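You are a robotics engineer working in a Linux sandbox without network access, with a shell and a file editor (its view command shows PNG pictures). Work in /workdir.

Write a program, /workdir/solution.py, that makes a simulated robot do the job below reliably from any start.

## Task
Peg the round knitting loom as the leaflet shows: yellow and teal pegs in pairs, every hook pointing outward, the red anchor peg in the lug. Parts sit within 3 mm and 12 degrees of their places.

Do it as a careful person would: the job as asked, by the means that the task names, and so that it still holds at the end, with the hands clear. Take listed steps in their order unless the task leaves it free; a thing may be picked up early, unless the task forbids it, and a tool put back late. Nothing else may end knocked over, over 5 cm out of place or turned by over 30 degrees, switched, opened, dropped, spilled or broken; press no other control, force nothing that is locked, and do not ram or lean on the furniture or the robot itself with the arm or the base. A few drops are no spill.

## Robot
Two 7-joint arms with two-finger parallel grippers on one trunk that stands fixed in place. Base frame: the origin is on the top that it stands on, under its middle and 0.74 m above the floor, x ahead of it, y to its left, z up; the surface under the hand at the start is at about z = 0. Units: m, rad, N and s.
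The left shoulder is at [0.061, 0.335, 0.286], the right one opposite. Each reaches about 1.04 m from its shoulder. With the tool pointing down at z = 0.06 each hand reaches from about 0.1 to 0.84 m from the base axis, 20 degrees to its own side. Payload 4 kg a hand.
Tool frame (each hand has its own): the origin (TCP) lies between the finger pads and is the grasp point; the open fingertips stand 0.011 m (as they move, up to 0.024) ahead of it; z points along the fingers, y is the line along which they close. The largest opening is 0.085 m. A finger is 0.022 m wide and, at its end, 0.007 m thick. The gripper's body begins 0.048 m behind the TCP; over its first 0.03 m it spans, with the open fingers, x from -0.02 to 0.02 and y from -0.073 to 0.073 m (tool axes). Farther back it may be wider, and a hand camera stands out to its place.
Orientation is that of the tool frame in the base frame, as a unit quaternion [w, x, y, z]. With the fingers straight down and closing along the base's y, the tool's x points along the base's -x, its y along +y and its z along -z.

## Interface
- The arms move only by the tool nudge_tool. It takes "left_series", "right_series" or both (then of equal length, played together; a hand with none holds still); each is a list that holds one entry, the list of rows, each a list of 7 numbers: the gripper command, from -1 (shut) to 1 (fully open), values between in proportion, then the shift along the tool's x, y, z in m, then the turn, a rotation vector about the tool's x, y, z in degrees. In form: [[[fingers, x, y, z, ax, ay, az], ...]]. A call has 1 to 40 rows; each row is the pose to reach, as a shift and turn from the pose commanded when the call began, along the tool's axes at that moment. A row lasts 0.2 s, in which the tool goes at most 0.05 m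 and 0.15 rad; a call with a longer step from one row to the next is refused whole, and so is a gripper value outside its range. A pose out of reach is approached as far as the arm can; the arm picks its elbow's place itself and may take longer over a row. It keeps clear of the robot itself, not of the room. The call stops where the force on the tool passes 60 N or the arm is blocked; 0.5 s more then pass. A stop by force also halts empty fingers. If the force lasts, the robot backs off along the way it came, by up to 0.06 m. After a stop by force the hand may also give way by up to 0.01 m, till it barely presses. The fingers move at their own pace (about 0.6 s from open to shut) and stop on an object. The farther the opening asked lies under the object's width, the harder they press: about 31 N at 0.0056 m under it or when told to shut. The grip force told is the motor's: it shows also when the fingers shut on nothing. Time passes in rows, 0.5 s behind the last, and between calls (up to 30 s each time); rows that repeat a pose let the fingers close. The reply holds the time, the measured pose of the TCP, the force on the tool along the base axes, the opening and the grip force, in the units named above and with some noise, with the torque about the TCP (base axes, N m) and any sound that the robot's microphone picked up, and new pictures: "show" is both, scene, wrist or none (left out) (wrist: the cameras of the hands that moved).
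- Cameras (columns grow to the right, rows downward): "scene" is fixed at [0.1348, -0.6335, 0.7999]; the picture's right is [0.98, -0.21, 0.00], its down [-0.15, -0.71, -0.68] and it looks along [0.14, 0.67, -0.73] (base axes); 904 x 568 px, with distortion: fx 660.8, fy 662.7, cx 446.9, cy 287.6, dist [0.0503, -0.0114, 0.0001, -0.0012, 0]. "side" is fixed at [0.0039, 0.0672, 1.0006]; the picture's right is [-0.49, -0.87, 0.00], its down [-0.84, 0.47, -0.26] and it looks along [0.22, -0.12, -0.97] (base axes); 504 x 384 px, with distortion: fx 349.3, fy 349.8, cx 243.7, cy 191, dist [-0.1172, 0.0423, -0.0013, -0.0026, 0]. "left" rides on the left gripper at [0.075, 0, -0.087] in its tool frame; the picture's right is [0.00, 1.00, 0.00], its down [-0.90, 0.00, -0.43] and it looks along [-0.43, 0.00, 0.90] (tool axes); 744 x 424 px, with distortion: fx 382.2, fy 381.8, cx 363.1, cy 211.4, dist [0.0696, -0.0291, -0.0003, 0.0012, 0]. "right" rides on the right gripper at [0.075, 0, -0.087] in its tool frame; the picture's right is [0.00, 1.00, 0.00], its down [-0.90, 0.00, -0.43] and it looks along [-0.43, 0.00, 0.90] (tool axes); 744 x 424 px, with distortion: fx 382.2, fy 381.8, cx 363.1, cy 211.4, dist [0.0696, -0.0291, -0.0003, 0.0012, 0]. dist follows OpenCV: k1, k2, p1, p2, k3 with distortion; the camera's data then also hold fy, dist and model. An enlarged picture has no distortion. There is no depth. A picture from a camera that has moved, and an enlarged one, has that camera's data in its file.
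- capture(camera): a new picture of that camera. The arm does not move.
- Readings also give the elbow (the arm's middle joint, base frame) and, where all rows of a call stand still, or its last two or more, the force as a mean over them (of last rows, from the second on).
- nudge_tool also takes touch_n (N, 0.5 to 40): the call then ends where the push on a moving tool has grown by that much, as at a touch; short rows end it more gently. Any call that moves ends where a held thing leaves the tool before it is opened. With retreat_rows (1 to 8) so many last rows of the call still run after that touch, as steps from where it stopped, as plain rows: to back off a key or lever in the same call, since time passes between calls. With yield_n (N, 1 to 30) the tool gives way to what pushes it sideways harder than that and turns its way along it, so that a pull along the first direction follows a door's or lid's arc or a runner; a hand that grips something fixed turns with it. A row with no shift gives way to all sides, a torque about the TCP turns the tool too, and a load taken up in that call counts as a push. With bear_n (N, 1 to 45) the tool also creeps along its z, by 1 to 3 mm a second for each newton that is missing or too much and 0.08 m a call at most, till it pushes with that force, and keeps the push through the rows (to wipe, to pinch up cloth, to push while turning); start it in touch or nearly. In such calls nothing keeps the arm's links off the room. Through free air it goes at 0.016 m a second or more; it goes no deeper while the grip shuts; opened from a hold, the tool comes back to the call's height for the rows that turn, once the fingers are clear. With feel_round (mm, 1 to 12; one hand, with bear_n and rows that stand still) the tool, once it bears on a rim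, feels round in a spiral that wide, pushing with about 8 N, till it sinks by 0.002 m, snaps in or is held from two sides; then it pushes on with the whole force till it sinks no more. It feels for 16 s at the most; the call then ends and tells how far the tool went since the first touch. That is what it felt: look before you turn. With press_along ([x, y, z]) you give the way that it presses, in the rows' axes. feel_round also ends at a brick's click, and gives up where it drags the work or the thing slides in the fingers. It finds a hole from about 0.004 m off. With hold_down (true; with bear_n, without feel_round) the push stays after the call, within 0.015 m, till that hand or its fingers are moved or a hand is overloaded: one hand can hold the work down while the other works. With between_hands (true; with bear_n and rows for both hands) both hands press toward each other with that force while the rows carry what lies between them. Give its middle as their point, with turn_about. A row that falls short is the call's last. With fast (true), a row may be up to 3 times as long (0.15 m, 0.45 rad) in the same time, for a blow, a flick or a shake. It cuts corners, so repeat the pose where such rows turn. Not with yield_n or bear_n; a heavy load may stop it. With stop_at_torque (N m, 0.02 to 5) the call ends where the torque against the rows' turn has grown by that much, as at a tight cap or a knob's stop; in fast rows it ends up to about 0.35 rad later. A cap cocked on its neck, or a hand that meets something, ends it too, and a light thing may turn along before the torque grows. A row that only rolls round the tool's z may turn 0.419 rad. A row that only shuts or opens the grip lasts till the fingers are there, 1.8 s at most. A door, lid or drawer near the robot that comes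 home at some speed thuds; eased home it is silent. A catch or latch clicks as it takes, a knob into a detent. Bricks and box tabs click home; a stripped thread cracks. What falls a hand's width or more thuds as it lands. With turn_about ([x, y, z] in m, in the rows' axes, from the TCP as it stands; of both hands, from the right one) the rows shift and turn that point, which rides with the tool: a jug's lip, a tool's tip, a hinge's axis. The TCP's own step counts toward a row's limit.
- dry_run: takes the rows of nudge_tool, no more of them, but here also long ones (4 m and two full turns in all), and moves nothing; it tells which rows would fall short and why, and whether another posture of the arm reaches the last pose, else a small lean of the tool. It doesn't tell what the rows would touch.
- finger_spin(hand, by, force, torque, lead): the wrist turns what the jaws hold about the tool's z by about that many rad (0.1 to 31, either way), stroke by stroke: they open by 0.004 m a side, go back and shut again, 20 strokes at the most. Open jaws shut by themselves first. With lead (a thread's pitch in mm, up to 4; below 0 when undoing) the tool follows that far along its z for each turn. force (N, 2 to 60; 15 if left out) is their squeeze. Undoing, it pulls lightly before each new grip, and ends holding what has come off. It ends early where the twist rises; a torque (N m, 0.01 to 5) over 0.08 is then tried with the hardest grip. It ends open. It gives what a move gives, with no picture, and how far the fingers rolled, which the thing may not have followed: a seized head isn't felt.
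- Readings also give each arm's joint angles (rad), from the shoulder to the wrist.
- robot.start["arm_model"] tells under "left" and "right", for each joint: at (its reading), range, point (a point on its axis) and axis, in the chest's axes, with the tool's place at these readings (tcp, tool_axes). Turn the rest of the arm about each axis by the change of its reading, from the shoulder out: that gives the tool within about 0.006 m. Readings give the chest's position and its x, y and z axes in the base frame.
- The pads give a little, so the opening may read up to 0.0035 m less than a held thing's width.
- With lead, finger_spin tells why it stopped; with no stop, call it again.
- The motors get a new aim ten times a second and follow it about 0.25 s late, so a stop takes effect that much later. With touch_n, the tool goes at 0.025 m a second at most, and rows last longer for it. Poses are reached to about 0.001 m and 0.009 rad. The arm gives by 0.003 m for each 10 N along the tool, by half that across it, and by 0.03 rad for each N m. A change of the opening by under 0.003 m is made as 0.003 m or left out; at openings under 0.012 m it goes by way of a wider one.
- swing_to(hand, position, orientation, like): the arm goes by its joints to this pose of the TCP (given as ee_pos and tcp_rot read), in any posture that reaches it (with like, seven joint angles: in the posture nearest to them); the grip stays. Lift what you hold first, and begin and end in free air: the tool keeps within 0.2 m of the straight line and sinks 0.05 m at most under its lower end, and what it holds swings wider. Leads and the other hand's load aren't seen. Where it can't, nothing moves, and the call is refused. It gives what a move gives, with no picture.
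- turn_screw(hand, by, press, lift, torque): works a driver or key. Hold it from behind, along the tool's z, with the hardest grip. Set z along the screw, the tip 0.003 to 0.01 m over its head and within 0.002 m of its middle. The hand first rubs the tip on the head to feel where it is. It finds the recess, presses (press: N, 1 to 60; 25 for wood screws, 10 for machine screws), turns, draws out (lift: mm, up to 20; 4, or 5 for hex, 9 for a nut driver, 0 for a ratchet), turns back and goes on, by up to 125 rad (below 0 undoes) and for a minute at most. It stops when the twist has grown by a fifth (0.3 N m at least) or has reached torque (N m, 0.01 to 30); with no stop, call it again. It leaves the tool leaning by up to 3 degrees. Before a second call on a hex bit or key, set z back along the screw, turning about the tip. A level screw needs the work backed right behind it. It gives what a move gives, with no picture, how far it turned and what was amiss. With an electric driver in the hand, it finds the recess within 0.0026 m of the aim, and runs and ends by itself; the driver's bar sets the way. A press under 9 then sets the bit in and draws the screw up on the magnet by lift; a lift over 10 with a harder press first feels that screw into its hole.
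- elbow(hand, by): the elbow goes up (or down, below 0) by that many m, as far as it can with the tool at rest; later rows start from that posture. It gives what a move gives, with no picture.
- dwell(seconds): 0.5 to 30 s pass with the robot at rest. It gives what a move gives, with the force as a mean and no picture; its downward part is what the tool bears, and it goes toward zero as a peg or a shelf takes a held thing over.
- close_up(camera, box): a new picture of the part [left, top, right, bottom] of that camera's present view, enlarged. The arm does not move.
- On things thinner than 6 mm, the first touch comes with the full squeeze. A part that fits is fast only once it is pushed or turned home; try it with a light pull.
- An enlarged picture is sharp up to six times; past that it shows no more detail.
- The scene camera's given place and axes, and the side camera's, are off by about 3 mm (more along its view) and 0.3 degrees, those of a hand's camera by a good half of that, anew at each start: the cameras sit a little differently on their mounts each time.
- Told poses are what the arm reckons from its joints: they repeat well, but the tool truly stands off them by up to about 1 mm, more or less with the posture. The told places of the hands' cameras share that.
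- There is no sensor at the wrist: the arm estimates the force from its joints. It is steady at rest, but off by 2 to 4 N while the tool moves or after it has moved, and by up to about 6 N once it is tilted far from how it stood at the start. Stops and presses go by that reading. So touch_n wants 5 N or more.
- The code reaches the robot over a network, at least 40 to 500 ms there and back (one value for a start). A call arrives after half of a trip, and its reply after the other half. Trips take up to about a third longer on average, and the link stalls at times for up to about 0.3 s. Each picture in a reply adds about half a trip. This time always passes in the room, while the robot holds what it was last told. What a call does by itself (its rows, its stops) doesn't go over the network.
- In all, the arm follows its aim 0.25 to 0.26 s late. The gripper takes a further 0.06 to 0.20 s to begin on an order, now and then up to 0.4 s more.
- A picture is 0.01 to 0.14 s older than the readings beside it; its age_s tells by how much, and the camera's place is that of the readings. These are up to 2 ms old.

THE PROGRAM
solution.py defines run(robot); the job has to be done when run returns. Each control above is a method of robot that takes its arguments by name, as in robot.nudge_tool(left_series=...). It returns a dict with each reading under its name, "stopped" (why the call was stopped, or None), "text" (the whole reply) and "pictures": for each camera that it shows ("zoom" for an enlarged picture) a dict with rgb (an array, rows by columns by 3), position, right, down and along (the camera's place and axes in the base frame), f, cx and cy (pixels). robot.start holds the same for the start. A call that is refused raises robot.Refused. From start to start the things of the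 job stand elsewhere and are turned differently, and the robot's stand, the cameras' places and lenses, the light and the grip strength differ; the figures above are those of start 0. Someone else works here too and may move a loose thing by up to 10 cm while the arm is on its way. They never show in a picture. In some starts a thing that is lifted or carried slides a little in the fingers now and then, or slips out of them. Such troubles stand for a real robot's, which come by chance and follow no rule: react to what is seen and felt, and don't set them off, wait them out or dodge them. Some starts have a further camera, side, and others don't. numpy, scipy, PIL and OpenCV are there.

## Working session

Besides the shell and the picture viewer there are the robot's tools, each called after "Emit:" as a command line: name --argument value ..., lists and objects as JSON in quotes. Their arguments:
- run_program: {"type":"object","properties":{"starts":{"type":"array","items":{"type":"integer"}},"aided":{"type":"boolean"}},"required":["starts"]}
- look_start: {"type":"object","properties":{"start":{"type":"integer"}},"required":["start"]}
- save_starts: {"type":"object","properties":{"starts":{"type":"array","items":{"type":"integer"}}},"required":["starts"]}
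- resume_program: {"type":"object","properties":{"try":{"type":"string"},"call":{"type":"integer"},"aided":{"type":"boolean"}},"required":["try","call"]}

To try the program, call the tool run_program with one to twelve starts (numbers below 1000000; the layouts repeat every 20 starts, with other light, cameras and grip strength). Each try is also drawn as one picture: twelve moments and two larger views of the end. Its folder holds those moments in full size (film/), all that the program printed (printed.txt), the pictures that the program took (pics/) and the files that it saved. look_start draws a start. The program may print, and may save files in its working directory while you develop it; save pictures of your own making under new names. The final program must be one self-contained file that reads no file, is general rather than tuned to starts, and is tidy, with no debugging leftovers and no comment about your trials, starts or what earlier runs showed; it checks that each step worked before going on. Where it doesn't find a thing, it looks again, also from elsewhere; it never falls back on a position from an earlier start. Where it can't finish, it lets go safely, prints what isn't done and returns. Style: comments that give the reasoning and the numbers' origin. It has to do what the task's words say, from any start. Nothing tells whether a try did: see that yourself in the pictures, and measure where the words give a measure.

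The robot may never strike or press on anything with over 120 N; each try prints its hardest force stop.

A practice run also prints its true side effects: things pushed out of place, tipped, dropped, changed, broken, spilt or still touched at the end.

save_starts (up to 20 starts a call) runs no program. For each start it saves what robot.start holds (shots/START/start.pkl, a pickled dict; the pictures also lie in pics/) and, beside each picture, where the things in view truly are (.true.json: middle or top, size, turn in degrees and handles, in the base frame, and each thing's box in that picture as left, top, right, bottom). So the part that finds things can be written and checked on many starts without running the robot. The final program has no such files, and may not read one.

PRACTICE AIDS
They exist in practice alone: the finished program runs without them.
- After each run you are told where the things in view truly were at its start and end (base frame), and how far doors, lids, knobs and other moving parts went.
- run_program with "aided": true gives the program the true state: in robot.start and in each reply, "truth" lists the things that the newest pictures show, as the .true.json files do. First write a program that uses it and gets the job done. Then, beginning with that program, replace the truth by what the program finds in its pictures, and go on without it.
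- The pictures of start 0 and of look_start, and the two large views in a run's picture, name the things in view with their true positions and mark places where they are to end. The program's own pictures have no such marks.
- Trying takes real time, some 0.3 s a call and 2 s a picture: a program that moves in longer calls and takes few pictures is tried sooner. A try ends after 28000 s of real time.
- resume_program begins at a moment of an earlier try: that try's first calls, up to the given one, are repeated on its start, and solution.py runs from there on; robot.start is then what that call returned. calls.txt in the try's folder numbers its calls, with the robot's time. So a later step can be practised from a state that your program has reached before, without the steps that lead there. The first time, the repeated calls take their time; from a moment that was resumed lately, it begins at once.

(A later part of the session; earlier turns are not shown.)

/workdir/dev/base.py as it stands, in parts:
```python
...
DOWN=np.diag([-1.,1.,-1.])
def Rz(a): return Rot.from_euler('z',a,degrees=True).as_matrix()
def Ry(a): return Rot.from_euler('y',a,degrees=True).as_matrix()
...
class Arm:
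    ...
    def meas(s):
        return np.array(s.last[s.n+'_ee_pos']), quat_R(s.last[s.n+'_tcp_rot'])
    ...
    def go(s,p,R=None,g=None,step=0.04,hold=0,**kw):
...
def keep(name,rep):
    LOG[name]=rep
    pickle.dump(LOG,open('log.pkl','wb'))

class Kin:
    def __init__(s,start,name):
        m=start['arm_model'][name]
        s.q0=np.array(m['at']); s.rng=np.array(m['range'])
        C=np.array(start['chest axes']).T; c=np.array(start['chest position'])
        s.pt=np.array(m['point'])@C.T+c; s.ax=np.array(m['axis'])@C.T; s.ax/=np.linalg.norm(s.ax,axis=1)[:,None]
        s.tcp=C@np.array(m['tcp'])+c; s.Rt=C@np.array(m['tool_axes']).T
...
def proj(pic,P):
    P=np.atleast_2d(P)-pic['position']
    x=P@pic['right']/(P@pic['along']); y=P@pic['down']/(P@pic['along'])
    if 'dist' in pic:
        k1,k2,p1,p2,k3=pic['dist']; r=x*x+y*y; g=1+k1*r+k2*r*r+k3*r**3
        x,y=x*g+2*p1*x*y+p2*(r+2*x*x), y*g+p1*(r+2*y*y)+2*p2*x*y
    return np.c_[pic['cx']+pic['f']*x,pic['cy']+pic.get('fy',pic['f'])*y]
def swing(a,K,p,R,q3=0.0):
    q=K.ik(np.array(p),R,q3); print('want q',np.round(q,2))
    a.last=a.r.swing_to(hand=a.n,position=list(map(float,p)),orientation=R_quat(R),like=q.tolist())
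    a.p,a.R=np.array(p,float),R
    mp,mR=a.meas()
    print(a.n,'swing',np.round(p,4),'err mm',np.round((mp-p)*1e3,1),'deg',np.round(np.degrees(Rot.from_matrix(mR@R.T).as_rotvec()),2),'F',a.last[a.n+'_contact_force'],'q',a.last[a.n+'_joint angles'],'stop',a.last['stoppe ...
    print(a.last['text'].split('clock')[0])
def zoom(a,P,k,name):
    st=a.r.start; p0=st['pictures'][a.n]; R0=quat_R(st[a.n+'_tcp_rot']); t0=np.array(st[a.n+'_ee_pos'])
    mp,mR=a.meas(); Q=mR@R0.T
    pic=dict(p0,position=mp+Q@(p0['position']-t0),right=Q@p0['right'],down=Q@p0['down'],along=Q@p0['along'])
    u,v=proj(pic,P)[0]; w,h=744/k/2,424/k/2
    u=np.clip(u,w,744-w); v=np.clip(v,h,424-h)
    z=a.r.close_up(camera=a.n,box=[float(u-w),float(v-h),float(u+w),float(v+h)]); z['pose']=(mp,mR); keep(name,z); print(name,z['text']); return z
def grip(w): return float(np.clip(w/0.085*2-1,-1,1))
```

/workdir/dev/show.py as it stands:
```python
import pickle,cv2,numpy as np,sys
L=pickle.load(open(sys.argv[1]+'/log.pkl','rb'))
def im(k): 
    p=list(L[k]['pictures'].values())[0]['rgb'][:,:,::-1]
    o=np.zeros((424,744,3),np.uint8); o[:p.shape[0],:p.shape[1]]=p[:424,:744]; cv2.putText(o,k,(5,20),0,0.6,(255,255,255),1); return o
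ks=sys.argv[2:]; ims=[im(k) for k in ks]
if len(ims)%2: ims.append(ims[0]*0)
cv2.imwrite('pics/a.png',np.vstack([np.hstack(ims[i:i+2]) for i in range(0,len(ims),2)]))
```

Emit:
run_program --starts '[0]'

```text
start 0: the program ran to its end; ended at 64 s after 37 calls; force stops 0; side effects: none; picture: runs/004_start0/film.png
truly, at the start (base frame, m): loom peg middle [0.24, -0.25, 0.042], turned -90.0 degrees; loom peg middle [0.24, 0.145, 0.042], turned -90.0 degrees; loom peg middle [0.31, 0.145, 0.042], turned -90.0 degrees; loom peg middle [0.31, -0.205, 0.042], turned -90.0 degrees; loom peg middle [0.31, 0.235, 0.042], turned -90.0 degrees; loom peg middle [0.31, -0.25, 0.042], turned -90.0 degrees; loom peg middle [0.24, 0.19, 0.042], turned -90.0 degrees; loom peg middle [0.24, -0.205, 0.042], turned -90.0 degrees; loom peg middle [0.31, -0.295, 0.042], turned -90.0 degrees; loom peg middle [0.24, 0.235, 0.042], turned -90.0 degrees; loom peg middle [0.24, -0.295, 0.042], turned -90.0 degrees; loom peg middle [0.31, 0.19, 0.042], turned -90.0 degrees; anchor peg middle [0.443, -0.259, 0.03], turned 86.0 degrees; knitting loom leaflet middle [0.635, -0.03, 0.133], turned -90.0 degrees; loom project board middle [0.357, -0.03, 0.014], turned -90.0 degrees; loom ring middle [0.298, -0.03, 0.02], turned -90.0 degrees
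truly, at the end (base frame, m): loom peg middle [0.24, -0.25, 0.042], turned -90.0 degrees; loom peg middle [0.24, 0.145, 0.042], turned -90.0 degrees; loom peg middle [0.31, 0.145, 0.042], turned -90.0 degrees; loom peg middle [0.31, -0.205, 0.042], turned -90.0 degrees; loom peg middle [0.31, 0.235, 0.042], turned -90.0 degrees; loom peg middle [0.31, -0.25, 0.042], turned -90.0 degrees; loom peg middle [0.24, 0.19, 0.042], turned -90.0 degrees; loom peg middle [0.24, -0.205, 0.042], turned -90.0 degrees; loom peg middle [0.31, -0.295, 0.042], turned -90.0 degrees; loom peg middle [0.24, 0.235, 0.042], turned -90.0 degrees; loom peg middle [0.24, -0.295, 0.042], turned -90.0 degrees; loom peg middle [0.31, 0.19, 0.042], turned -90.0 degrees; anchor peg middle [0.443, -0.259, 0.03], turned 86.0 degrees; loom ring middle [0.298, -0.03, 0.02], turned -90.0 degrees; loom project board middle [0.357, -0.03, 0.014], turned -90.0 degrees; knitting loom leaflet middle [0.635, -0.03, 0.133], turned -90.0 degrees
.0217  0.1438] err mm [ 0.6  0.  -0.4] deg [ 0.11 -0.01  0.14] F [1.3, -0.3, 0.6] w 0.0852 0.1 q [1.803, 0.688, 1.103, 1.892, -0.412, 0.967, -1.424] stop None t 34.9
ring3z 1.31 times; it has an f, cx and cy of its own
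lug3 4.01 times; it has an f, cx and cy of its own
far3 4.01 times; it has an f, cx and cy of its own
right go [ 0.4674 -0.3013  0.1105] err mm [-0.6 -0.5 -0.4] deg [ 0.13 -0.06  0.18] F [-0.9, -1.2, 1.0] w 0.0852 0.1 q [0.283, 0.761, 0.74, 1.724, -0.768, 1.321, -0.258] stop None t 38.9
anch0 3.00 times; it has an f, cx and cy of its own
right go [ 0.4533 -0.259   0.1236] err mm [-0.2 -0.5  0.3] deg [-0.   -0.07  0.11] F [1.0, 0.7, -0.4] w 0.0852 0.3 q [0.646, 0.506, 0.656, 1.963, -0.426, 0.801, 0.251] stop None t 42.1
anch1 3.00 times; it has an f, cx and cy of its own
right go [ 0.4638 -0.2229  0.1145] err mm [ 1.   0.4 -0.3] deg [-0.   -0.1  -0.09] F [-0.5, -0.3, 0.0] w 0.0852 0.0 q [0.7, 0.703, 0.473, 1.641, -0.075, 1.11, 0.799] stop None t 45.4
anch2 3.00 times; it has an f, cx and cy of its own
right go [ 0.4222 -0.2229  0.1145] err mm [ 0.1 -0.1  0.3] deg [0.05 0.2  0.08] F [0.8, -0.4, 0.1] w 0.0852 0.1 q [0.798, 0.466, 0.319, 2.075, 0.333, 0.646, 1.314] stop None t 48.7
anch3 3.00 times; it has an f, cx and cy of its own
right go [ 0.3088 -0.2319  0.1424] err mm [ 0.1 -0.  -0.5] deg [-0.22  0.06  0.22] F [0.4, -0.2, 0.5] w 0.0852 0.1 q [0.674, 0.192, 0.246, 2.293, 0.051, 0.684, 1.278] stop None t 51.1
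peg0 2.50 times; it has an f, cx and cy of its own
right go [ 0.3466 -0.2154  0.1305] err mm [-0.4  0.2 -0.8] deg [-0.25  0.01 -0.08] F [-0.5, -0.3, 0.7] w 0.0852 0.0 q [0.819, 0.576, 0.464, 1.873, -0.082, 1.145, 0.461] stop None t 54.1
peg1 2.50 times; it has an f, cx and cy of its own
right go [ 0.2818 -0.25    0.1392] err mm [17.4  9.4 -2.9] deg [-5.27 12.86 11.31] F [0.0, 0.4, -0.5] w 0.0852 0.1 q [1.115, 0.07, 0.656, 2.531, 0.209, 0.374, -0.438] stop None t 56.6
peg2 2.50 times; it has an f, cx and cy of its own
right go [ 0.3466 -0.2846  0.1305] err mm [ 20.2  21.2 -14.4] deg [-5.27 12.92 11.64] F [-0.2, -0.5, 1.5] w 0.0852 0.1 q [0.422, 0.74, 0.576, 1.754, -0.435, 1.384, -0.264] stop None t 59.9
peg3 2.50 times; it has an f, cx and cy of its own
head 6.01 times; it has an f, cx and cy of its own
right go [ 0.2818 -0.25    0.1392] err mm [17.8  9.6 -2.5] deg [-5.25 12.86 11.2 ] F [0.6, 0.2, 2.2] w 0.0852 0.1 q [1.049, 0.066, 0.583, 2.529, 0.227, 0.375, -0.461] stop None t 63.5
headtop 4.99 times; it has an f, cx and cy of its own
```

```bash
cd /workdir; python3 dev/show.py runs/004_start0 ring0z ring2z lug0 lug2 far1 far2 anch0 anch2 head peg1
```

```text
(no output)
```

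View /workdir/pics/a.png

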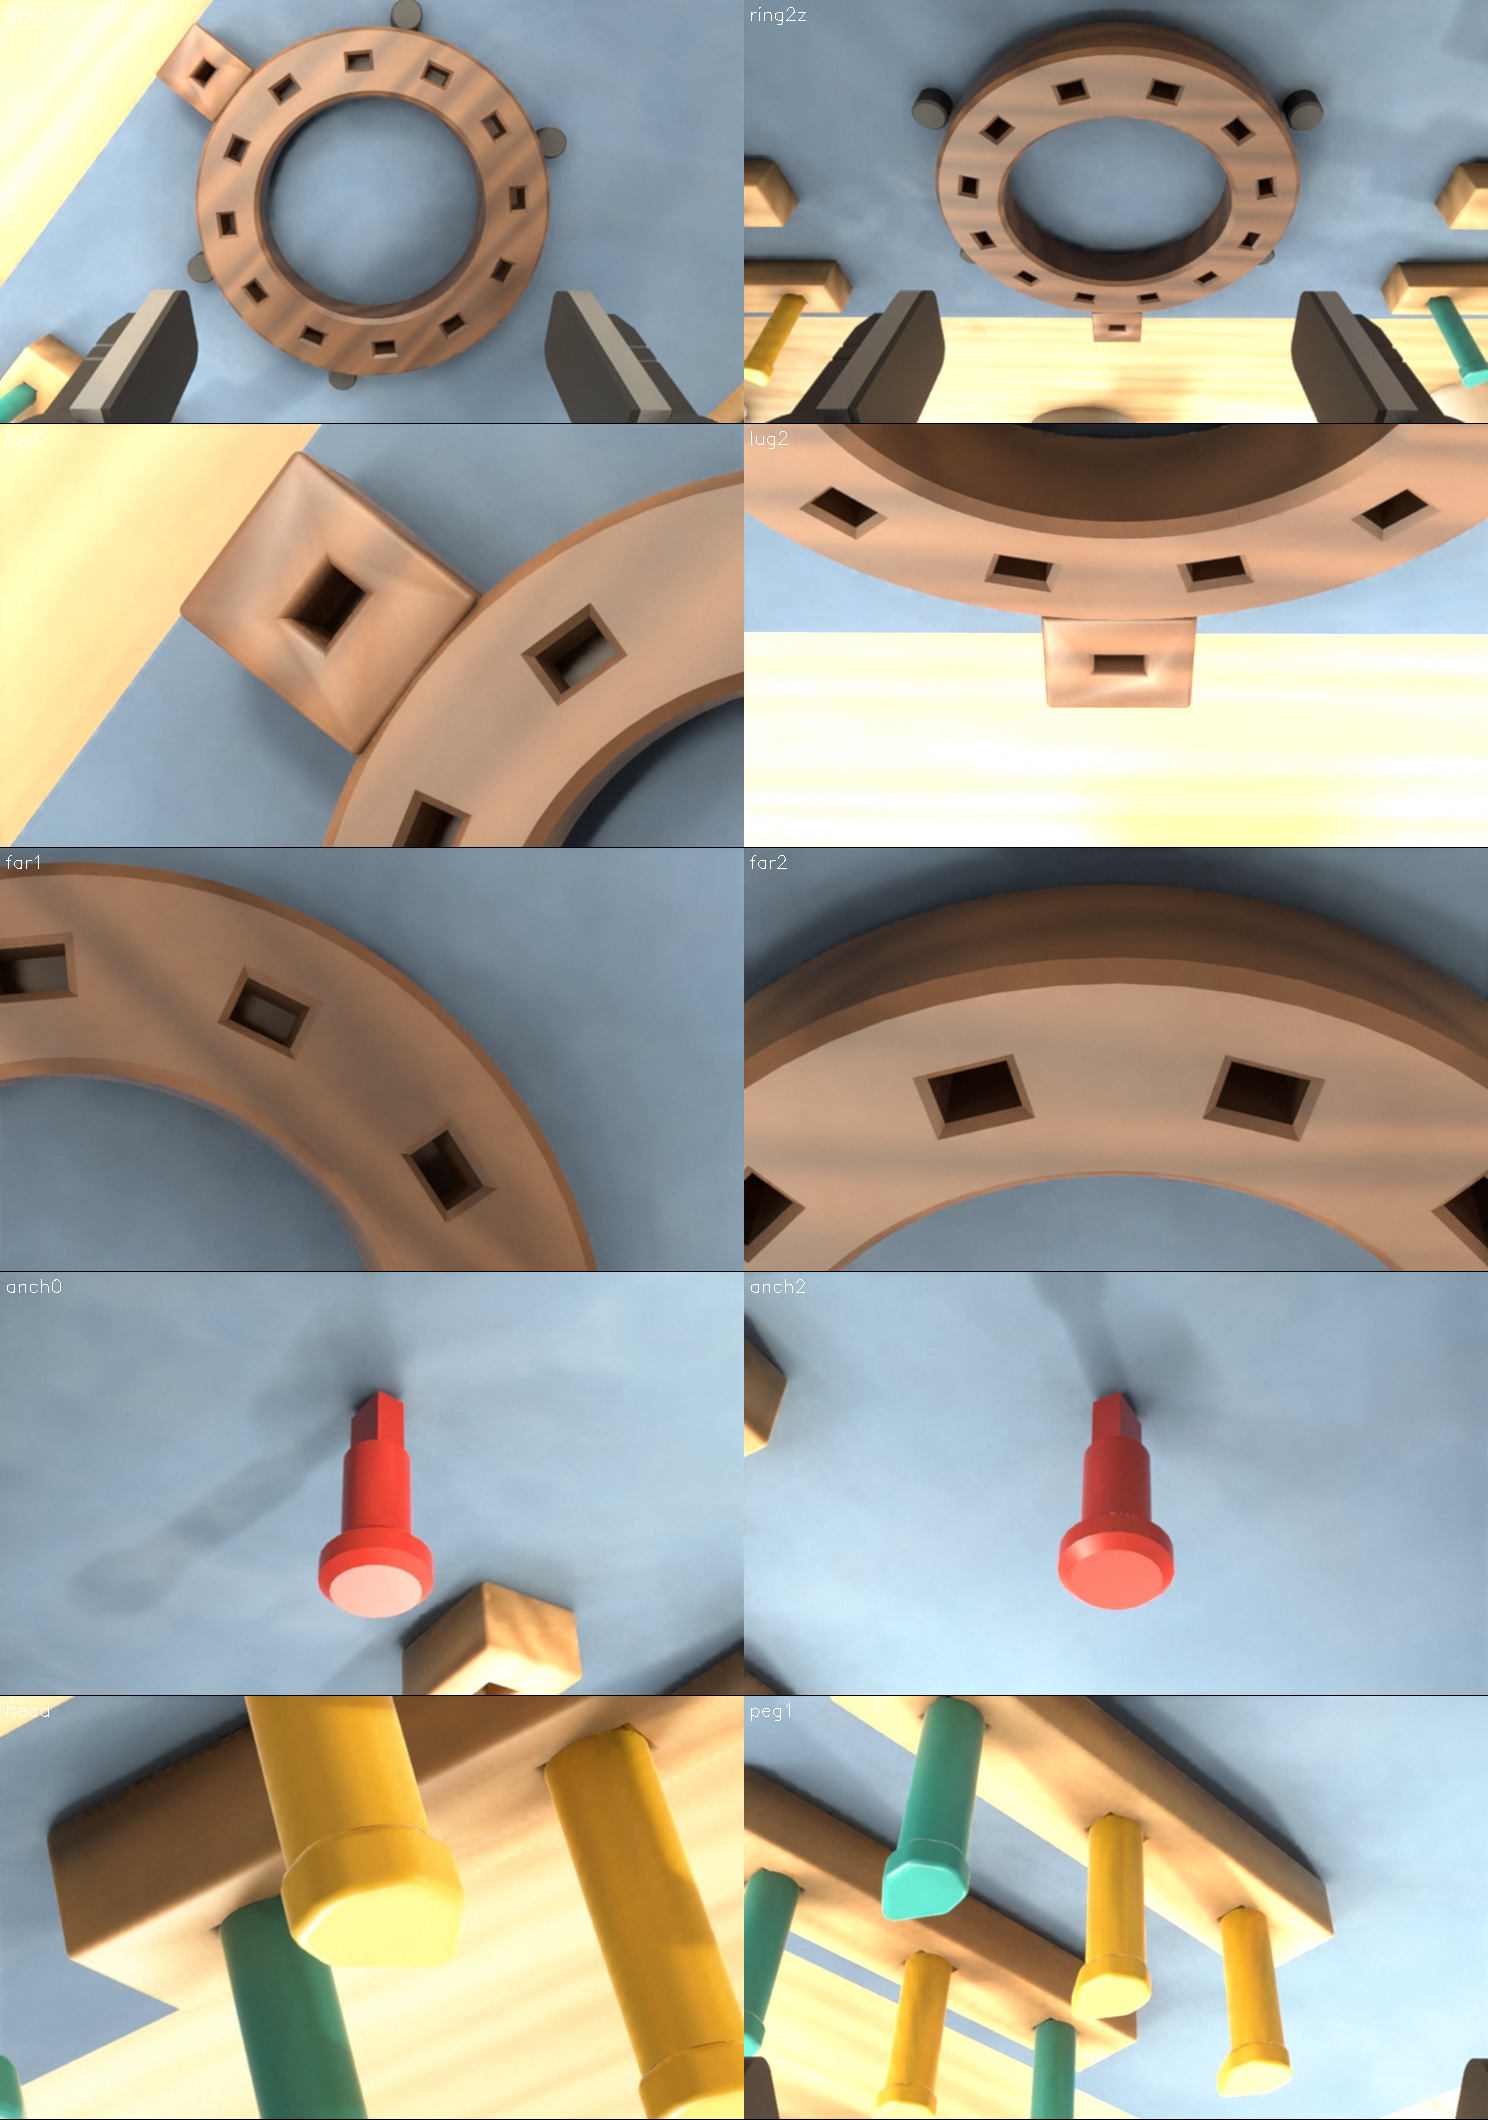

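```bash
cd /workdir; cat > dev/fit.py <<'EOF'
exec(open('dev/base.py').read())
from scipy.optimize import least_squares
from scipy.ndimage import map_coordinates, gaussian_filter1d
np.set_printoptions(precision=3,suppress=True,linewidth=200)
def profile(img,uv,n,L):
    s=np.arange(-L,L+0.01,0.5); t=np.c_[-n[:,1],n[:,0]]
    out=0
    for k in (-1,0,1):
        g=uv[:,None]+k*t[:,None]+s[None,:,None]*n[:,None]
        out=out+cv2.remap(img,g[...,0].astype('f4'),g[...,1].astype('f4'),cv2.INTER_LINEAR,borderMode=cv2.BORDER_REPLICATE)/3
    return s,out
def find(img,uv,n,L):
    s,P=profile(img,uv,n,L+3)
    g=np.linalg.norm(gaussian_filter1d(P,1.6,axis=1,order=1),axis=2)
    w=g*np.exp(-0.5*(s/L)**2); w[:,:6]=0; w[:,-6:]=0
    pk=(g>=np.roll(g,1,1))&(g>=np.roll(g,-1,1)); w=w*pk
    k=np.clip(w.argmax(1),1,len(s)-2); i=np.arange(len(k))
    a,b,c=g[i,k-1],g[i,k],g[i,k+1]
    d=s[k]+0.25*(a-c)/np.minimum(a-2*b+c,-1e-6)
    return d,b*(w.max(1)>0)
def draw(pic,uv,col=(0,255,0),im=None,k=2):
    if im is None: im=cv2.resize(pic['rgb'][:,:,::-1],None,fx=k,fy=k,interpolation=cv2.INTER_CUBIC)
    for u,v in uv:
        if abs(u)<3000 and abs(v)<3000: cv2.circle(im,(int(((u+.5)*k-.5)*16),int(((v+.5)*k-.5)*16)),14,col,-1,cv2.LINE_AA,4)
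    return im
EOF
cat > dev/fitring.py <<'EOF'
exec(open('dev/fit.py').read())
L=pickle.load(open('runs/004_start0/log.pkl','rb'))
keys=[k for k in L if k.startswith(('lug','far')) or (k.startswith('ring') and k.endswith('z'))]
names=['Ro','Ri','c','Rs','a','b','cs','ds','RL','zL','wL','eL']
g0=np.array([79,49,2,65,5,3.2,1.5,1.5,93,0,14,107.])
def edges(g):
    Ro,Ri,c,Rs,a,b,cs,ds,RL,zL,wL,eL=g
    P=[];T=[];tag=[]
    for r,z,t in [(Ro-c,0,'ot'),(Ro,-c,'oc'),(Ri+c,0,'it'),(Ri,-c,'ic')]:
        for th in np.radians(np.arange(1,360,3.)):
            P.append([r*np.cos(th),r*np.sin(th),z]); T.append([-np.sin(th),np.cos(th),0]); tag.append(t)
    for k in range(13):
        th=np.radians(15+30*k) if k<12 else np.pi
        e=np.array([np.cos(th),np.sin(th),0]); t=np.array([-e[1],e[0],0]); C=e*(Rs if k<12 else RL)+[0,0,0 if k<12 else zL]
        for (aa,bb,z,tg) in [(a,b,-ds,'si'),(a+cs,b+cs,0,'so')]:
            if k==12: tg='l'+tg
            for sg in (1,-1):
                for f in (-.6,-.2,.2,.6):
                    P.append(C+sg*bb*e+f*aa*t+[0,0,z]); T.append(sg*t); tag.append(tg)
                for f in (-.5,0,.5):
                    P.append(C+sg*aa*t+f*bb*e+[0,0,z]); T.append(-sg*e); tag.append(tg)
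    return np.array(P)*1e-3,np.array(T),np.array(tag)
st=pickle.load(open('shots/0/start.pkl','rb'))
def campic(k,x):
    p=dict(L[k]['pictures']['zoom']); mp,mR=L[k]['pose']
    j=int([c for c in k if c.isdigit()][0])
    d=x[4:7]*1e-3; w=x[7:10]*1e-3
    e=x[10+6*j:16+6*j]*1e-3
    Q=Rot.from_rotvec(mR@w+e[3:]).as_matrix()
    p['position']=p['position']+mR@d+e[:3]
    for a in ('right','down','along'): p[a]=Q@p[a]
    return p
def world(x,P): return P@Rz(x[3]).T+x[:3]*1e-3
x=np.r_[312,-30,31,0,np.zeros(6+24),g0]
for it,rng in enumerate([2.5,2,1.2,0.8,0.5,0.4,0.4]):
    obs=[]
    P,T,tag=edges(x[34:])
    for k in keys:
        if it<2 and not k.startswith('ring'): continue
        p=campic(k,x); W=world(x,P); uv=proj(p,W); t=proj(p,W+T*1e-4)-uv; t/=np.linalg.norm(t,axis=1)[:,None]; n=np.c_[t[:,1],-t[:,0]]
        v=p['position']-W; v/=np.linalg.norm(v,axis=1)[:,None]; out=np.c_[T[:,1],-T[:,0],0*T[:,0]]; ov=(out*v).sum(1)/v[:,2]
        ok=(uv[:,0]>8)&(uv[:,0]<736)&(uv[:,1]>8)&(uv[:,1]<415)
        ok&=~(np.isin(tag,['si','lsi','ic'])&(ov>0.6))&~((tag=='oc')&(ov<-0.6))&(tag!='lso')
        if it<2: ok&=np.isin(tag,['si','oc','ic'])
        sc=p['f']/0.22*1e-3
        d,b=find(p['rgb'].astype('f4'),uv,n,max(2,round(rng*sc)))
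        ok&=b>1.5
        obs.append((k,ok,n[ok],uv[ok]+n[ok]*d[ok,None],sc))
    def res(x):
        W=world(x,edges(x[34:])[0])
        r=[((proj(campic(k,x),W[ok])-o)*n).sum(1)/sc/0.08 for k,ok,n,o,sc in obs]
        return np.r_[np.concatenate(r),(x[2]-31)/0.3,x[4:7]/2,x[7:10]/3,x[10:34]/np.tile([.3,.3,.3,1.5,1.5,1.5],4),(x[34:]-g0)/(3 if it>1 else 1)]
    s=least_squares(res,x,loss='soft_l1',diff_step=None,x_scale=1,max_nfev=15); x=s.x
    print(it,np.median(abs(s.fun))*0.08,x[:10],dict(zip(names,x[34:].round(2).tolist())))
print(x[10:34].reshape(4,6))
ims=[]
for k in ['ring0z','lug0','far1','far2']:
    p=campic(k,x); ims.append(draw(p,proj(p,world(x,edges(x[34:])[0])),k=1))
cv2.imwrite('pics/a.png',np.vstack([np.hstack(ims[:2]),np.hstack(ims[2:])]))
EOF
time python3 dev/fitring.py
```

```text
0 0.08260119404579093 [310.48  -28.73   30.822  -0.054   0.971   0.421   0.264   1.611  -0.942   1.69 ] {'Ro': 78.55, 'Ri': 50.28, 'c': 2.8, 'Rs': 64.47, 'a': 4.86, 'b': 3.11, 'cs': 1.5, 'ds': 2.12, 'RL': 93.0, 'zL': 0.0, 'wL': 14.0, 'eL': 107.0}
1 0.08264577006584785 [309.799 -28.136  30.858  -0.211   0.764   0.603   0.211   4.99    0.23    5.733] {'Ro': 78.62, 'Ri': 50.39, 'c': 3.18, 'Rs': 64.51, 'a': 4.82, 'b': 3.11, 'cs': 1.5, 'ds': 2.38, 'RL': 93.0, 'zL': 0.0, 'wL': 14.0, 'eL': 107.0}
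2 0.09277042818936806 [311.221 -29.185  30.899   0.124   3.078   0.405  -4.326   1.216  -0.421  -0.795] {'Ro': 80.17, 'Ri': 51.28, 'c': 2.12, 'Rs': 65.8, 'a': 4.86, 'b': 3.13, 'cs': 1.14, 'ds': 1.62, 'RL': 94.61, 'zL': 0.53, 'wL': 14.0, 'eL': 107.0}
3 0.08589386239026917 [311.333 -29.107  30.988   0.143   3.491   0.325  -5.587   1.194   0.306  -1.105] {'Ro': 80.58, 'Ri': 51.53, 'c': 2.08, 'Rs': 66.15, 'a': 4.85, 'b': 3.12, 'cs': 1.17, 'ds': 1.58, 'RL': 95.08, 'zL': 0.52, 'wL': 14.0, 'eL': 107.0}
4 0.08276135790511195 [311.427 -29.227  31.031   0.11    2.741   0.483  -4.403   1.476   0.865  -0.472] {'Ro': 80.06, 'Ri': 51.2, 'c': 2.06, 'Rs': 65.72, 'a': 4.82, 'b': 3.1, 'cs': 1.18, 'ds': 1.54, 'RL': 94.49, 'zL': 0.45, 'wL': 14.0, 'eL': 107.0}
5 0.08191278453225512 [311.44  -29.228  31.04    0.114   2.71    0.477  -4.385   1.484   0.939  -0.529] {'Ro': 80.05, 'Ri': 51.19, 'c': 2.06, 'Rs': 65.71, 'a': 4.82, 'b': 3.1, 'cs': 1.19, 'ds': 1.53, 'RL': 94.48, 'zL': 0.44, 'wL': 14.0, 'eL': 107.0}
6 0.08143247421114409 [311.443 -29.227  31.044   0.111   2.705   0.486  -4.395   1.509   0.979  -0.479] {'Ro': 80.05, 'Ri': 51.19, 'c': 2.06, 'Rs': 65.71, 'a': 4.82, 'b': 3.1, 'cs': 1.19, 'ds': 1.53, 'RL': 94.44, 'zL': 0.48, 'wL': 14.0, 'eL': 107.0}
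[[ 0.539 -0.083 -0.201  0.56   1.324 -0.77 ]
 [-0.364  0.524  0.112 -2.268 -1.641  0.504]
 [ 0.105  0.017 -0.263  0.537  0.299  0.343]
 [-0.144 -0.263  0.314  2.458 -0.719 -0.164]]
real	0m8.493s
user	0m13.032s
sys	0m0.096s
```

View /workdir/pics/a.png

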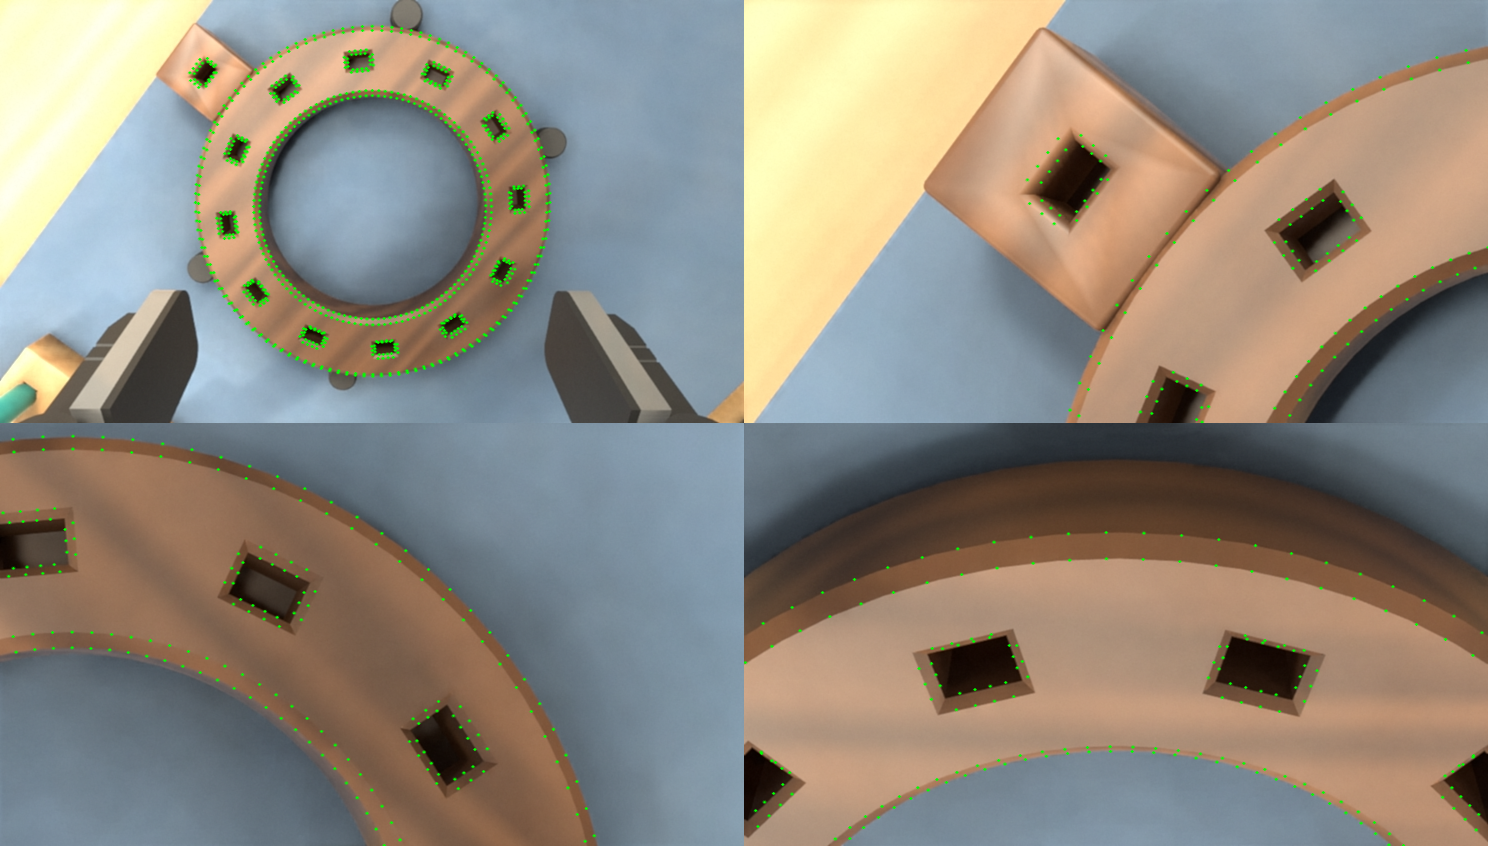

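```bash
cd /workdir; sed -i 's/g0=np.array(.*/g0=np.array([79.25,50.7,2,65,4.75,3.05,1.6,1.6,93.5,0,14,107.])/; s/(x\[34:\]-g0)\/(3 if it>1 else 1)\]/(x[34:]-g0)\/(3 if it>2 else .01),(x[37]-65)*1e3]/; s/\[2.5,2,1.2,0.8,0.5,0.4,0.4\]/[2.5,2,1.0,0.6,0.4,0.4,0.3]/' dev/fitring.py; python3 dev/fitring.py | tail -6;  python3 - <<'EOF'
exec(open('dev/fit.py').read())
L=pickle.load(open('runs/004_start0/log.pkl','rb')); M=pickle.load(open('runs/003_start0/log.pkl','rb')); N=pickle.load(open('runs/002_start0/log.pkl','rb'))
# rectify the head's top onto z=0.071
def rect(p,c,z,half=14,s=20):
    g=np.mgrid[-half*s:half*s,-half*s:half*s].reshape(2,-1).T/s*1e-3
    uv=proj(p,np.c_[c[0]+g[:,0],c[1]+g[:,1],np.full(len(g),z)]).reshape(2*half*s,2*half*s,2).astype('f4')
    im=cv2.remap(p['rgb'][:,:,::-1].copy(),uv[...,0],uv[...,1],cv2.INTER_CUBIC)
    for k in range(0,2*half*s,2*s): im[k,::6]=0; im[::6,k]=0
    return im
a=rect(N['pegsz']['pictures']['zoom'],(0.24,-0.295),0.0705); b=rect(L['headtop']['pictures']['zoom'],(0.31,-0.25),0.0705)
c=cv2.resize(M['sidez']['pictures']['zoom']['rgb'][20:160,60:200,::-1],None,fx=4,fy=4,interpolation=cv2.INTER_CUBIC)
d=cv2.resize(M['sidez']['pictures']['zoom']['rgb'][20:160,410:550,::-1],None,fx=4,fy=4,interpolation=cv2.INTER_CUBIC)
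e=cv2.resize(M['sidez']['pictures']['zoom']['rgb'][90:230,305:445,::-1],None,fx=4,fy=4,interpolation=cv2.INTER_CUBIC)
f=cv2.resize(M['sidez2']['pictures']['zoom']['rgb'][90:230,305:445,::-1],None,fx=4,fy=4,interpolation=cv2.INTER_CUBIC)
cv2.imwrite('pics/a.png',np.vstack([np.hstack([a,b,c]),np.hstack([d,e,f])]))
EOF
```

```text
5 0.08161483319104945 [311.462 -29.226  31.051   0.111   1.664   0.479  -2.209   1.492   0.975  -0.483] {'Ro': 79.19, 'Ri': 50.64, 'c': 2.04, 'Rs': 65.0, 'a': 4.77, 'b': 3.07, 'cs': 1.18, 'ds': 1.52, 'RL': 93.41, 'zL': 0.46, 'wL': 14.0, 'eL': 107.0}
6 0.08137382472618959 [311.463 -29.243  31.05    0.107   1.669   0.507  -2.204   1.531   0.928  -0.386] {'Ro': 79.19, 'Ri': 50.64, 'c': 2.04, 'Rs': 65.0, 'a': 4.77, 'b': 3.07, 'cs': 1.18, 'ds': 1.51, 'RL': 93.42, 'zL': 0.37, 'wL': 14.0, 'eL': 107.0}
[[ 0.514 -0.084 -0.211  0.505  1.204 -0.79 ]
 [-0.343  0.504  0.101 -2.256 -1.573  0.5  ]
 [ 0.102  0.018 -0.245  0.512  0.248  0.342]
 [-0.144 -0.257  0.315  2.406 -0.77  -0.152]]
```

View /workdir/pics/a.png

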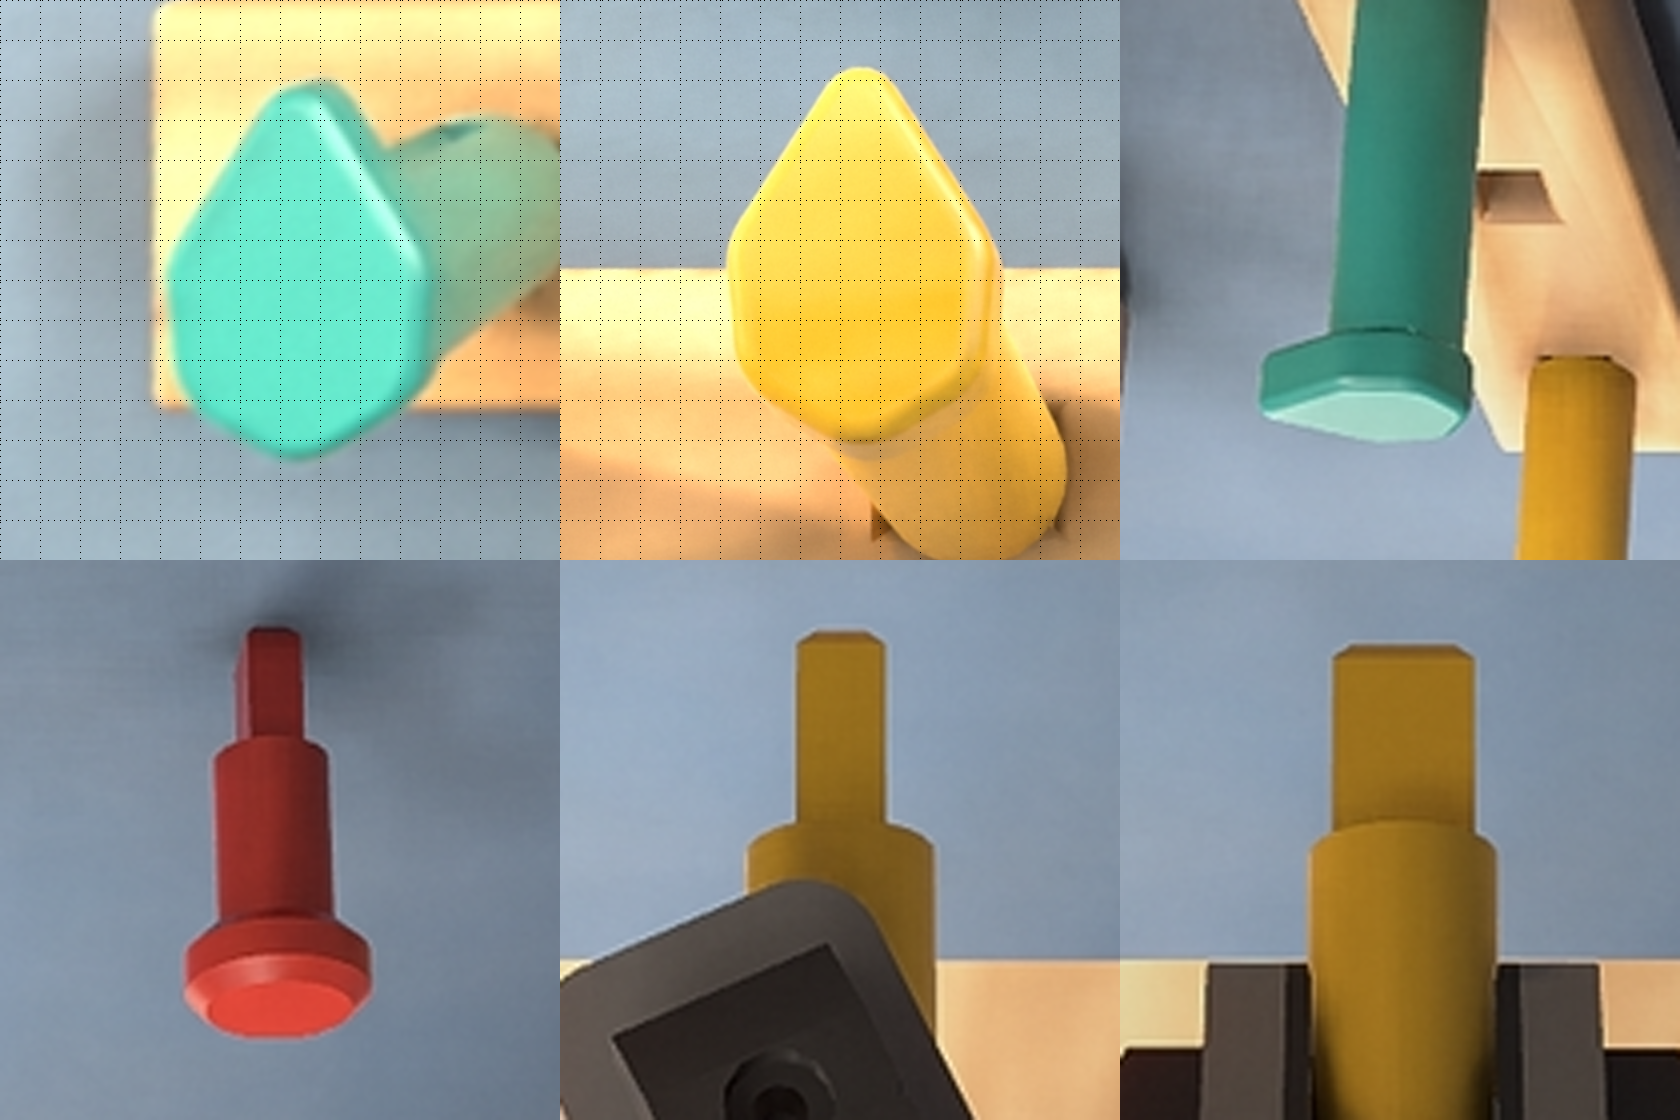

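```bash
cd /workdir; cat dev/base.py > solution.py; cat >> solution.py <<'EOF'
def run(robot):
    L=Arm(robot,'left'); R=Arm(robot,'right')
    KL=Kin(robot.start,'left'); KR=Kin(robot.start,'right')
    swing(L,KL,[0.36,0.36,0.25],Rz(180)@DOWN)
    T=Ry(25)@Rz(180)@DOWN
    c=np.array([0.312,-0.03,0.031])
    import io,contextlib
    def quiet(f,*a,**k):
        with contextlib.redirect_stdout(io.StringIO()): return f(*a,**k)
    for i,(peg,ang,off) in enumerate([((0.312,-0.25),195,(0,0)),((0.312,-0.295),225,(1.5,0)),((0.242,-0.25),255,(0,1.5)),((0.312,-0.205),165,(3,0))]):
        peg=np.array([*peg,0.071])
        quiet(swing,R,KR,peg+[0,0,0.09],T)
        quiet(R.go,peg+[0,0,0.035],T,grip(0.03),hold=1)
        quiet(R.go,peg+[0,0,0.0],T,step=0.01,hold=2)
        R.go(R.p,T,-1,hold=2)
        e0=R.meas()[0]-R.p
        quiet(R.go,R.p+[0,0,0.07],T,step=0.01,hold=2,show='wrist')
        Q=Rz(ang-180); s=c+Rz(ang)@np.array([0.065+off[0]*1e-3,off[1]*1e-3,0])
        quiet(R.go,s+[0,0,0.11],Q@T)
        quiet(R.go,s+[0,0,0.058+0.004],Q@T,hold=2)
        print('--- peg',i,off); zoom(R,s,3,'h%d'%i)
        for dz in (1,-1,-3,-5,-8,-11,-13,-15,-17,-19):
            quiet(R.go,s+[0,0,0.058+dz*1e-3],Q@T,hold=3)
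            mp,mR=R.meas(); f=np.array(R.last['right_contact_force'])
            print(dz,'err',np.round(Rz(-ang)@(mp-R.p)*1e3,1),'F',np.round(Rz(-ang)@f,1),'w',R.last['right_grip_width'],[l for l in R.last['text'].split('\n') if 'sound' in l or 'hear' in l],R.last['stopped'])
            if dz in (-5,-19): quiet(zoom,R,s,3,'i%d_%d'%(i,-dz))
            if abs(f[2])>22: break
        if i==0:
            quiet(R.go,R.p+[0,0,0.008],Q@T,hold=3); print('pull',np.round((R.meas()[0]-R.p)*1e3,1),R.last['right_contact_force'])
            quiet(R.go,R.p-[0,0,0.008],Q@T,hold=3); print('push',np.round((R.meas()[0]-R.p)*1e3,1),R.last['right_contact_force'])
        quiet(R.go,R.p+[0,0,0.003],Q@T,hold=1)
        R.go(R.p,Q@T,grip(0.02),hold=2)
        quiet(R.go,R.p+[0,0,0.04],Q@T,step=0.01,hold=2,show='wrist'); keep('e%d'%i,R.last)
        quiet(R.go,R.p+[0,0,0.05],Q@T)
    print([t for t in R.last.get('truth',[])][:1])
EOF
```

```text
(no output)
```

Emit:
run_program --starts '[0]' --aided true

```text
start 0: the program ran to its end; ended at 157 s after 94 calls; force stops 0; side effects: none; picture: runs/005_start0/film.png
truly, at the start (base frame, m): loom peg middle [0.24, -0.25, 0.042], turned -90.0 degrees; loom peg middle [0.24, 0.145, 0.042], turned -90.0 degrees; loom peg middle [0.31, 0.145, 0.042], turned -90.0 degrees; loom peg middle [0.31, -0.205, 0.042], turned -90.0 degrees; loom peg middle [0.31, 0.235, 0.042], turned -90.0 degrees; loom peg middle [0.31, -0.25, 0.042], turned -90.0 degrees; loom peg middle [0.24, 0.19, 0.042], turned -90.0 degrees; loom peg middle [0.24, -0.205, 0.042], turned -90.0 degrees; loom peg middle [0.31, -0.295, 0.042], turned -90.0 degrees; loom peg middle [0.24, 0.235, 0.042], turned -90.0 degrees; loom peg middle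 [0.24, -0.295, 0.042], turned -90.0 degrees; loom peg middle [0.31, 0.19, 0.042], turned -90.0 degrees; anchor peg middle [0.443, -0.259, 0.03], turned 86.0 degrees; knitting loom leaflet middle [0.635, -0.03, 0.133], turned -90.0 degrees; loom project board middle [0.357, -0.03, 0.014], turned -90.0 degrees; loom ring middle [0.298, -0.03, 0.02], turned -90.0 degrees
truly, at the end (base frame, m): loom peg middle [0.295, -0.094, 0.046], turned -15.0 degrees; loom peg middle [0.24, 0.145, 0.042], turned -90.0 degrees; loom peg middle [0.31, 0.145, 0.042], turned -90.0 degrees; loom peg middle [0.288, -0.019, 0.026], turned -40.0 degrees; loom peg middle [0.31, 0.235, 0.042], turned -90.0 degrees; loom peg middle [0.248, -0.047, 0.046], turned -75.0 degrees; loom peg middle [0.24, 0.19, 0.042], turned -90.0 degrees; loom peg middle [0.24, -0.205, 0.042], turned -90.0 degrees; loom peg middle [0.265, -0.077, 0.046], turned -45.0 degrees; loom peg middle [0.24, 0.235, 0.042], turned -90.0 degrees; loom peg middle [0.24, -0.295, 0.042], turned -90.0 degrees; loom peg middle [0.31, 0.19, 0.042], turned -90.0 degrees; anchor peg middle [0.443, -0.259, 0.03], turned 86.0 degrees; loom ring middle [0.298, -0.03, 0.02], turned -90.0 degrees; loom project board middle [0.357, -0.03, 0.014], turned -90.0 degrees; knitting loom leaflet middle [0.635, -0.03, 0.133], turned -90.0 degrees
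 -0.3  1. ] F [-3.5 -0.6  1.8] w 0.0128 [] None
-11 err [-1.6 -0.6  0.9] F [-2.9 -0.8  1.5] w 0.0128 [] None
-13 err [-1.4 -0.4  0.6] F [-3.2 -0.6  0.5] w 0.0128 [] None
-15 err [-1.5 -0.2  0.9] F [-3.3  0.7  2.1] w 0.0128 [] None
-17 err [-1.5 -0.4  2.8] F [-2.6  1.1  7.8] w 0.0128 [] None
-19 err [-1.5 -0.4  4.8] F [-2.2  0.9 10.5] w 0.0128 [] None
right go [ 0.265 -0.077  0.073] err mm [0.7 1.3 1.8] deg [ 0.38 -0.35 -0.01] F [0.0, -0.2, 1.2] w 0.0196 0.0 q [0.7, 0.712, -0.237, 1.808, 0.115, 1.068, -0.208] stop None t 87.2
right go [ 0.242 -0.25   0.071] err mm [ 0.1  0.4 -0.1] deg [-0.11 -0.04  0.02] F [-0.3, -1.4, 1.4] w 0.0128 30.1 q [0.222, 0.539, -0.037, 2.255, -0.124, 0.775, -0.148] stop None t 97.5
--- peg 2 (0, 1.5)
h2 3.01 times; it has an f, cx and cy of its own
1 err [-0.3  0.  -0.4] F [ 1.7 -0.4  1.1] w 0.0128 [] None
-1 err [-0.4 -0.4  0. ] F [ 1.3 -0.8  1.8] w 0.0128 [] None
-3 err [-0.6 -1.   0.8] F [ 1.2 -1.7  4.1] w 0.0128 [] None
-5 err [-0.8 -1.3  2.5] F [ 0.5 -2.8  8.1] w 0.0128 [] None
-8 err [-1.  -1.5  0.8] F [-1.1 -3.   2. ] w 0.0128 [] None
-11 err [-1.1 -1.8  0.4] F [-1.5 -2.   1.5] w 0.0128 [] None
-13 err [-1.1 -1.3  0.7] F [-0.2 -2.   2.3] w 0.0128 [] None
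-15 err [-0.8 -1.5  0.8] F [-0.4 -0.9  2. ] w 0.0128 [] None
-17 err [-0.9 -1.4  2.8] F [ 0.1 -2.4  6.8] w 0.0128 [] None
-19 err [-0.9 -1.5  4.7] F [ 0.9 -1.6 11.5] w 0.0128 [] None
right go [ 0.2966 -0.0932  0.073 ] err mm [-1.1  1.3  1.8] deg [0.16 0.32 0.02] F [1.3, -1.5, 1.0] w 0.0196 0.0 q [0.742, 0.717, -0.278, 1.812, 0.347, 1.086, 0.084] stop None t 124.0
right go [ 0.312 -0.205  0.071] err mm [ 0.1 -0.1  0.1] deg [ 0.11  0.07 -0.02] F [0.4, 0.8, 1.4] w 0.0128 30.7 q [0.291, 0.634, -0.028, 1.995, -0.147, 0.935, -0.202] stop None t 134.4
--- peg 3 (3, 0)
h3 3.01 times; it has an f, cx and cy of its own
1 err [ 0.1 -0.3  0.2] F [1.2 1.2 1.8] w 0.0128 [] None
-1 err [-0.1 -0.6  1.1] F [0.6 1.3 5. ] w 0.0128 [] None
-3 err [-0.2 -0.8  3.1] F [0.9 2.  9.7] w 0.0128 [] None
-5 err [-0.3 -0.7  5. ] F [ 1.1  1.5 14.4] w 0.0128 [] None
-8 err [-0.5 -0.9  8. ] F [ 1.5  2.3 21.5] w 0.0128 [] None
-11 err [-0.5 -1.4 10.9] F [ 1.6  3.1 28.6] w 0.0128 [] None
right go [ 0.2463 -0.0124  0.081 ] err mm [0.8 1.3 8. ] deg [0.26 0.01 0.23] F [-1.2, -1.0, 0.9] w 0.0196 0.1 q [0.651, 0.628, -0.119, 1.913, -0.393, 0.881, -0.717] stop None t 153.9
[{'name': 'loom peg', 'centre': [0.295, -0.094, 0.046], 'size': [0.013, 0.019, 0.058], 'yaw': -15.0, 'tilt': 0, 'foot_top_z': [0.017, 0.075]}]
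```

```bash
cd /workdir; head -24 runs/005_start0/printed.txt | cut -c1-130; python3 dev/show.py runs/005_start0 h0 i0_19 h1 h3 e2 e3
```

```text
want q [-0.1   0.06  0.    2.   -0.    1.09  0.1 ]
left swing [0.36 0.36 0.25] err mm [0.1 0.1 0.2] deg [-0.11 -0.11  0.11] F [-1.0, -0.6, -0.6] q [-0.07, 0.054, 0.04, 2.002, -0.003

right go [ 0.312 -0.25   0.071] err mm [-0.2  0.   0.1] deg [ 0.02 -0.04  0.11] F [-0.9, 0.4, 1.9] w 0.0128 30.5 q [0.201, 0.616, 
--- peg 0 (0, 0)
h0 3.01 times; it has an f, cx and cy of its own
1 err [-0.3 -0.6 -0.3] F [ 0.6 -1.5  1.2] w 0.0128 [] None
-1 err [0.1 0.3 0.5] F [-0.2  0.1  1.3] w 0.0128 [] None
-3 err [-0.4  0.3  0.3] F [ 0.4 -0.1  0.6] w 0.0128 [] None
-5 err [-0.4  0.2  0.4] F [0.1 0.2 0.7] w 0.0128 [] None
-8 err [-0.4  0.2 -0.2] F [-1.1 -0.4  0.7] w 0.0128 [] None
-11 err [-0.5  0.   0.1] F [-0.3 -0.3  0.8] w 0.0128 [] None
-13 err [-0.3 -0.1  0.1] F [-0.3 -0.5  0.8] w 0.0128 [] None
-15 err [-0.5 -0.1  1.4] F [-0.8  0.5  3.9] w 0.0128 [] None
-17 err [-0.6 -0.2  3.4] F [-0.1  1.2  8.9] w 0.0128 [] None
-19 err [-0.6 -0.2  5.3] F [ 0.6  1.8 13.9] w 0.0128 [] None
pull [0.1 0.1 0.5] [1.5, 0.0, 0.5]
push [0.4 0.4 5.1] [-0.9, -2.5, 14.1]
right go [ 0.2492 -0.0468  0.073 ] err mm [0.3 0.3 2.1] deg [ 0.16 -0.05  0.03] F [-0.6, -1.1, 1.7] w 0.0196 0.1 q [0.668, 0.695, 
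right go [ 0.312 -0.295  0.071] err mm [-0.1  0.3 -0.3] deg [-0.05 -0.04 -0.22] F [-1.1, -0.9, 1.1] w 0.0128 30.5 q [0.103, 0.606,
--- peg 1 (1.5, 0)
h1 3.01 times; it has an f, cx and cy of its own
1 err [-0.2 -0.3  0.3] F [ 0.6 -0.1  0.5] w 0.0128 [] None
-1 err [-0.3 -0.3  0.4] F [ 0.2 -0.2  1. ] w 0.0128 [] None
```

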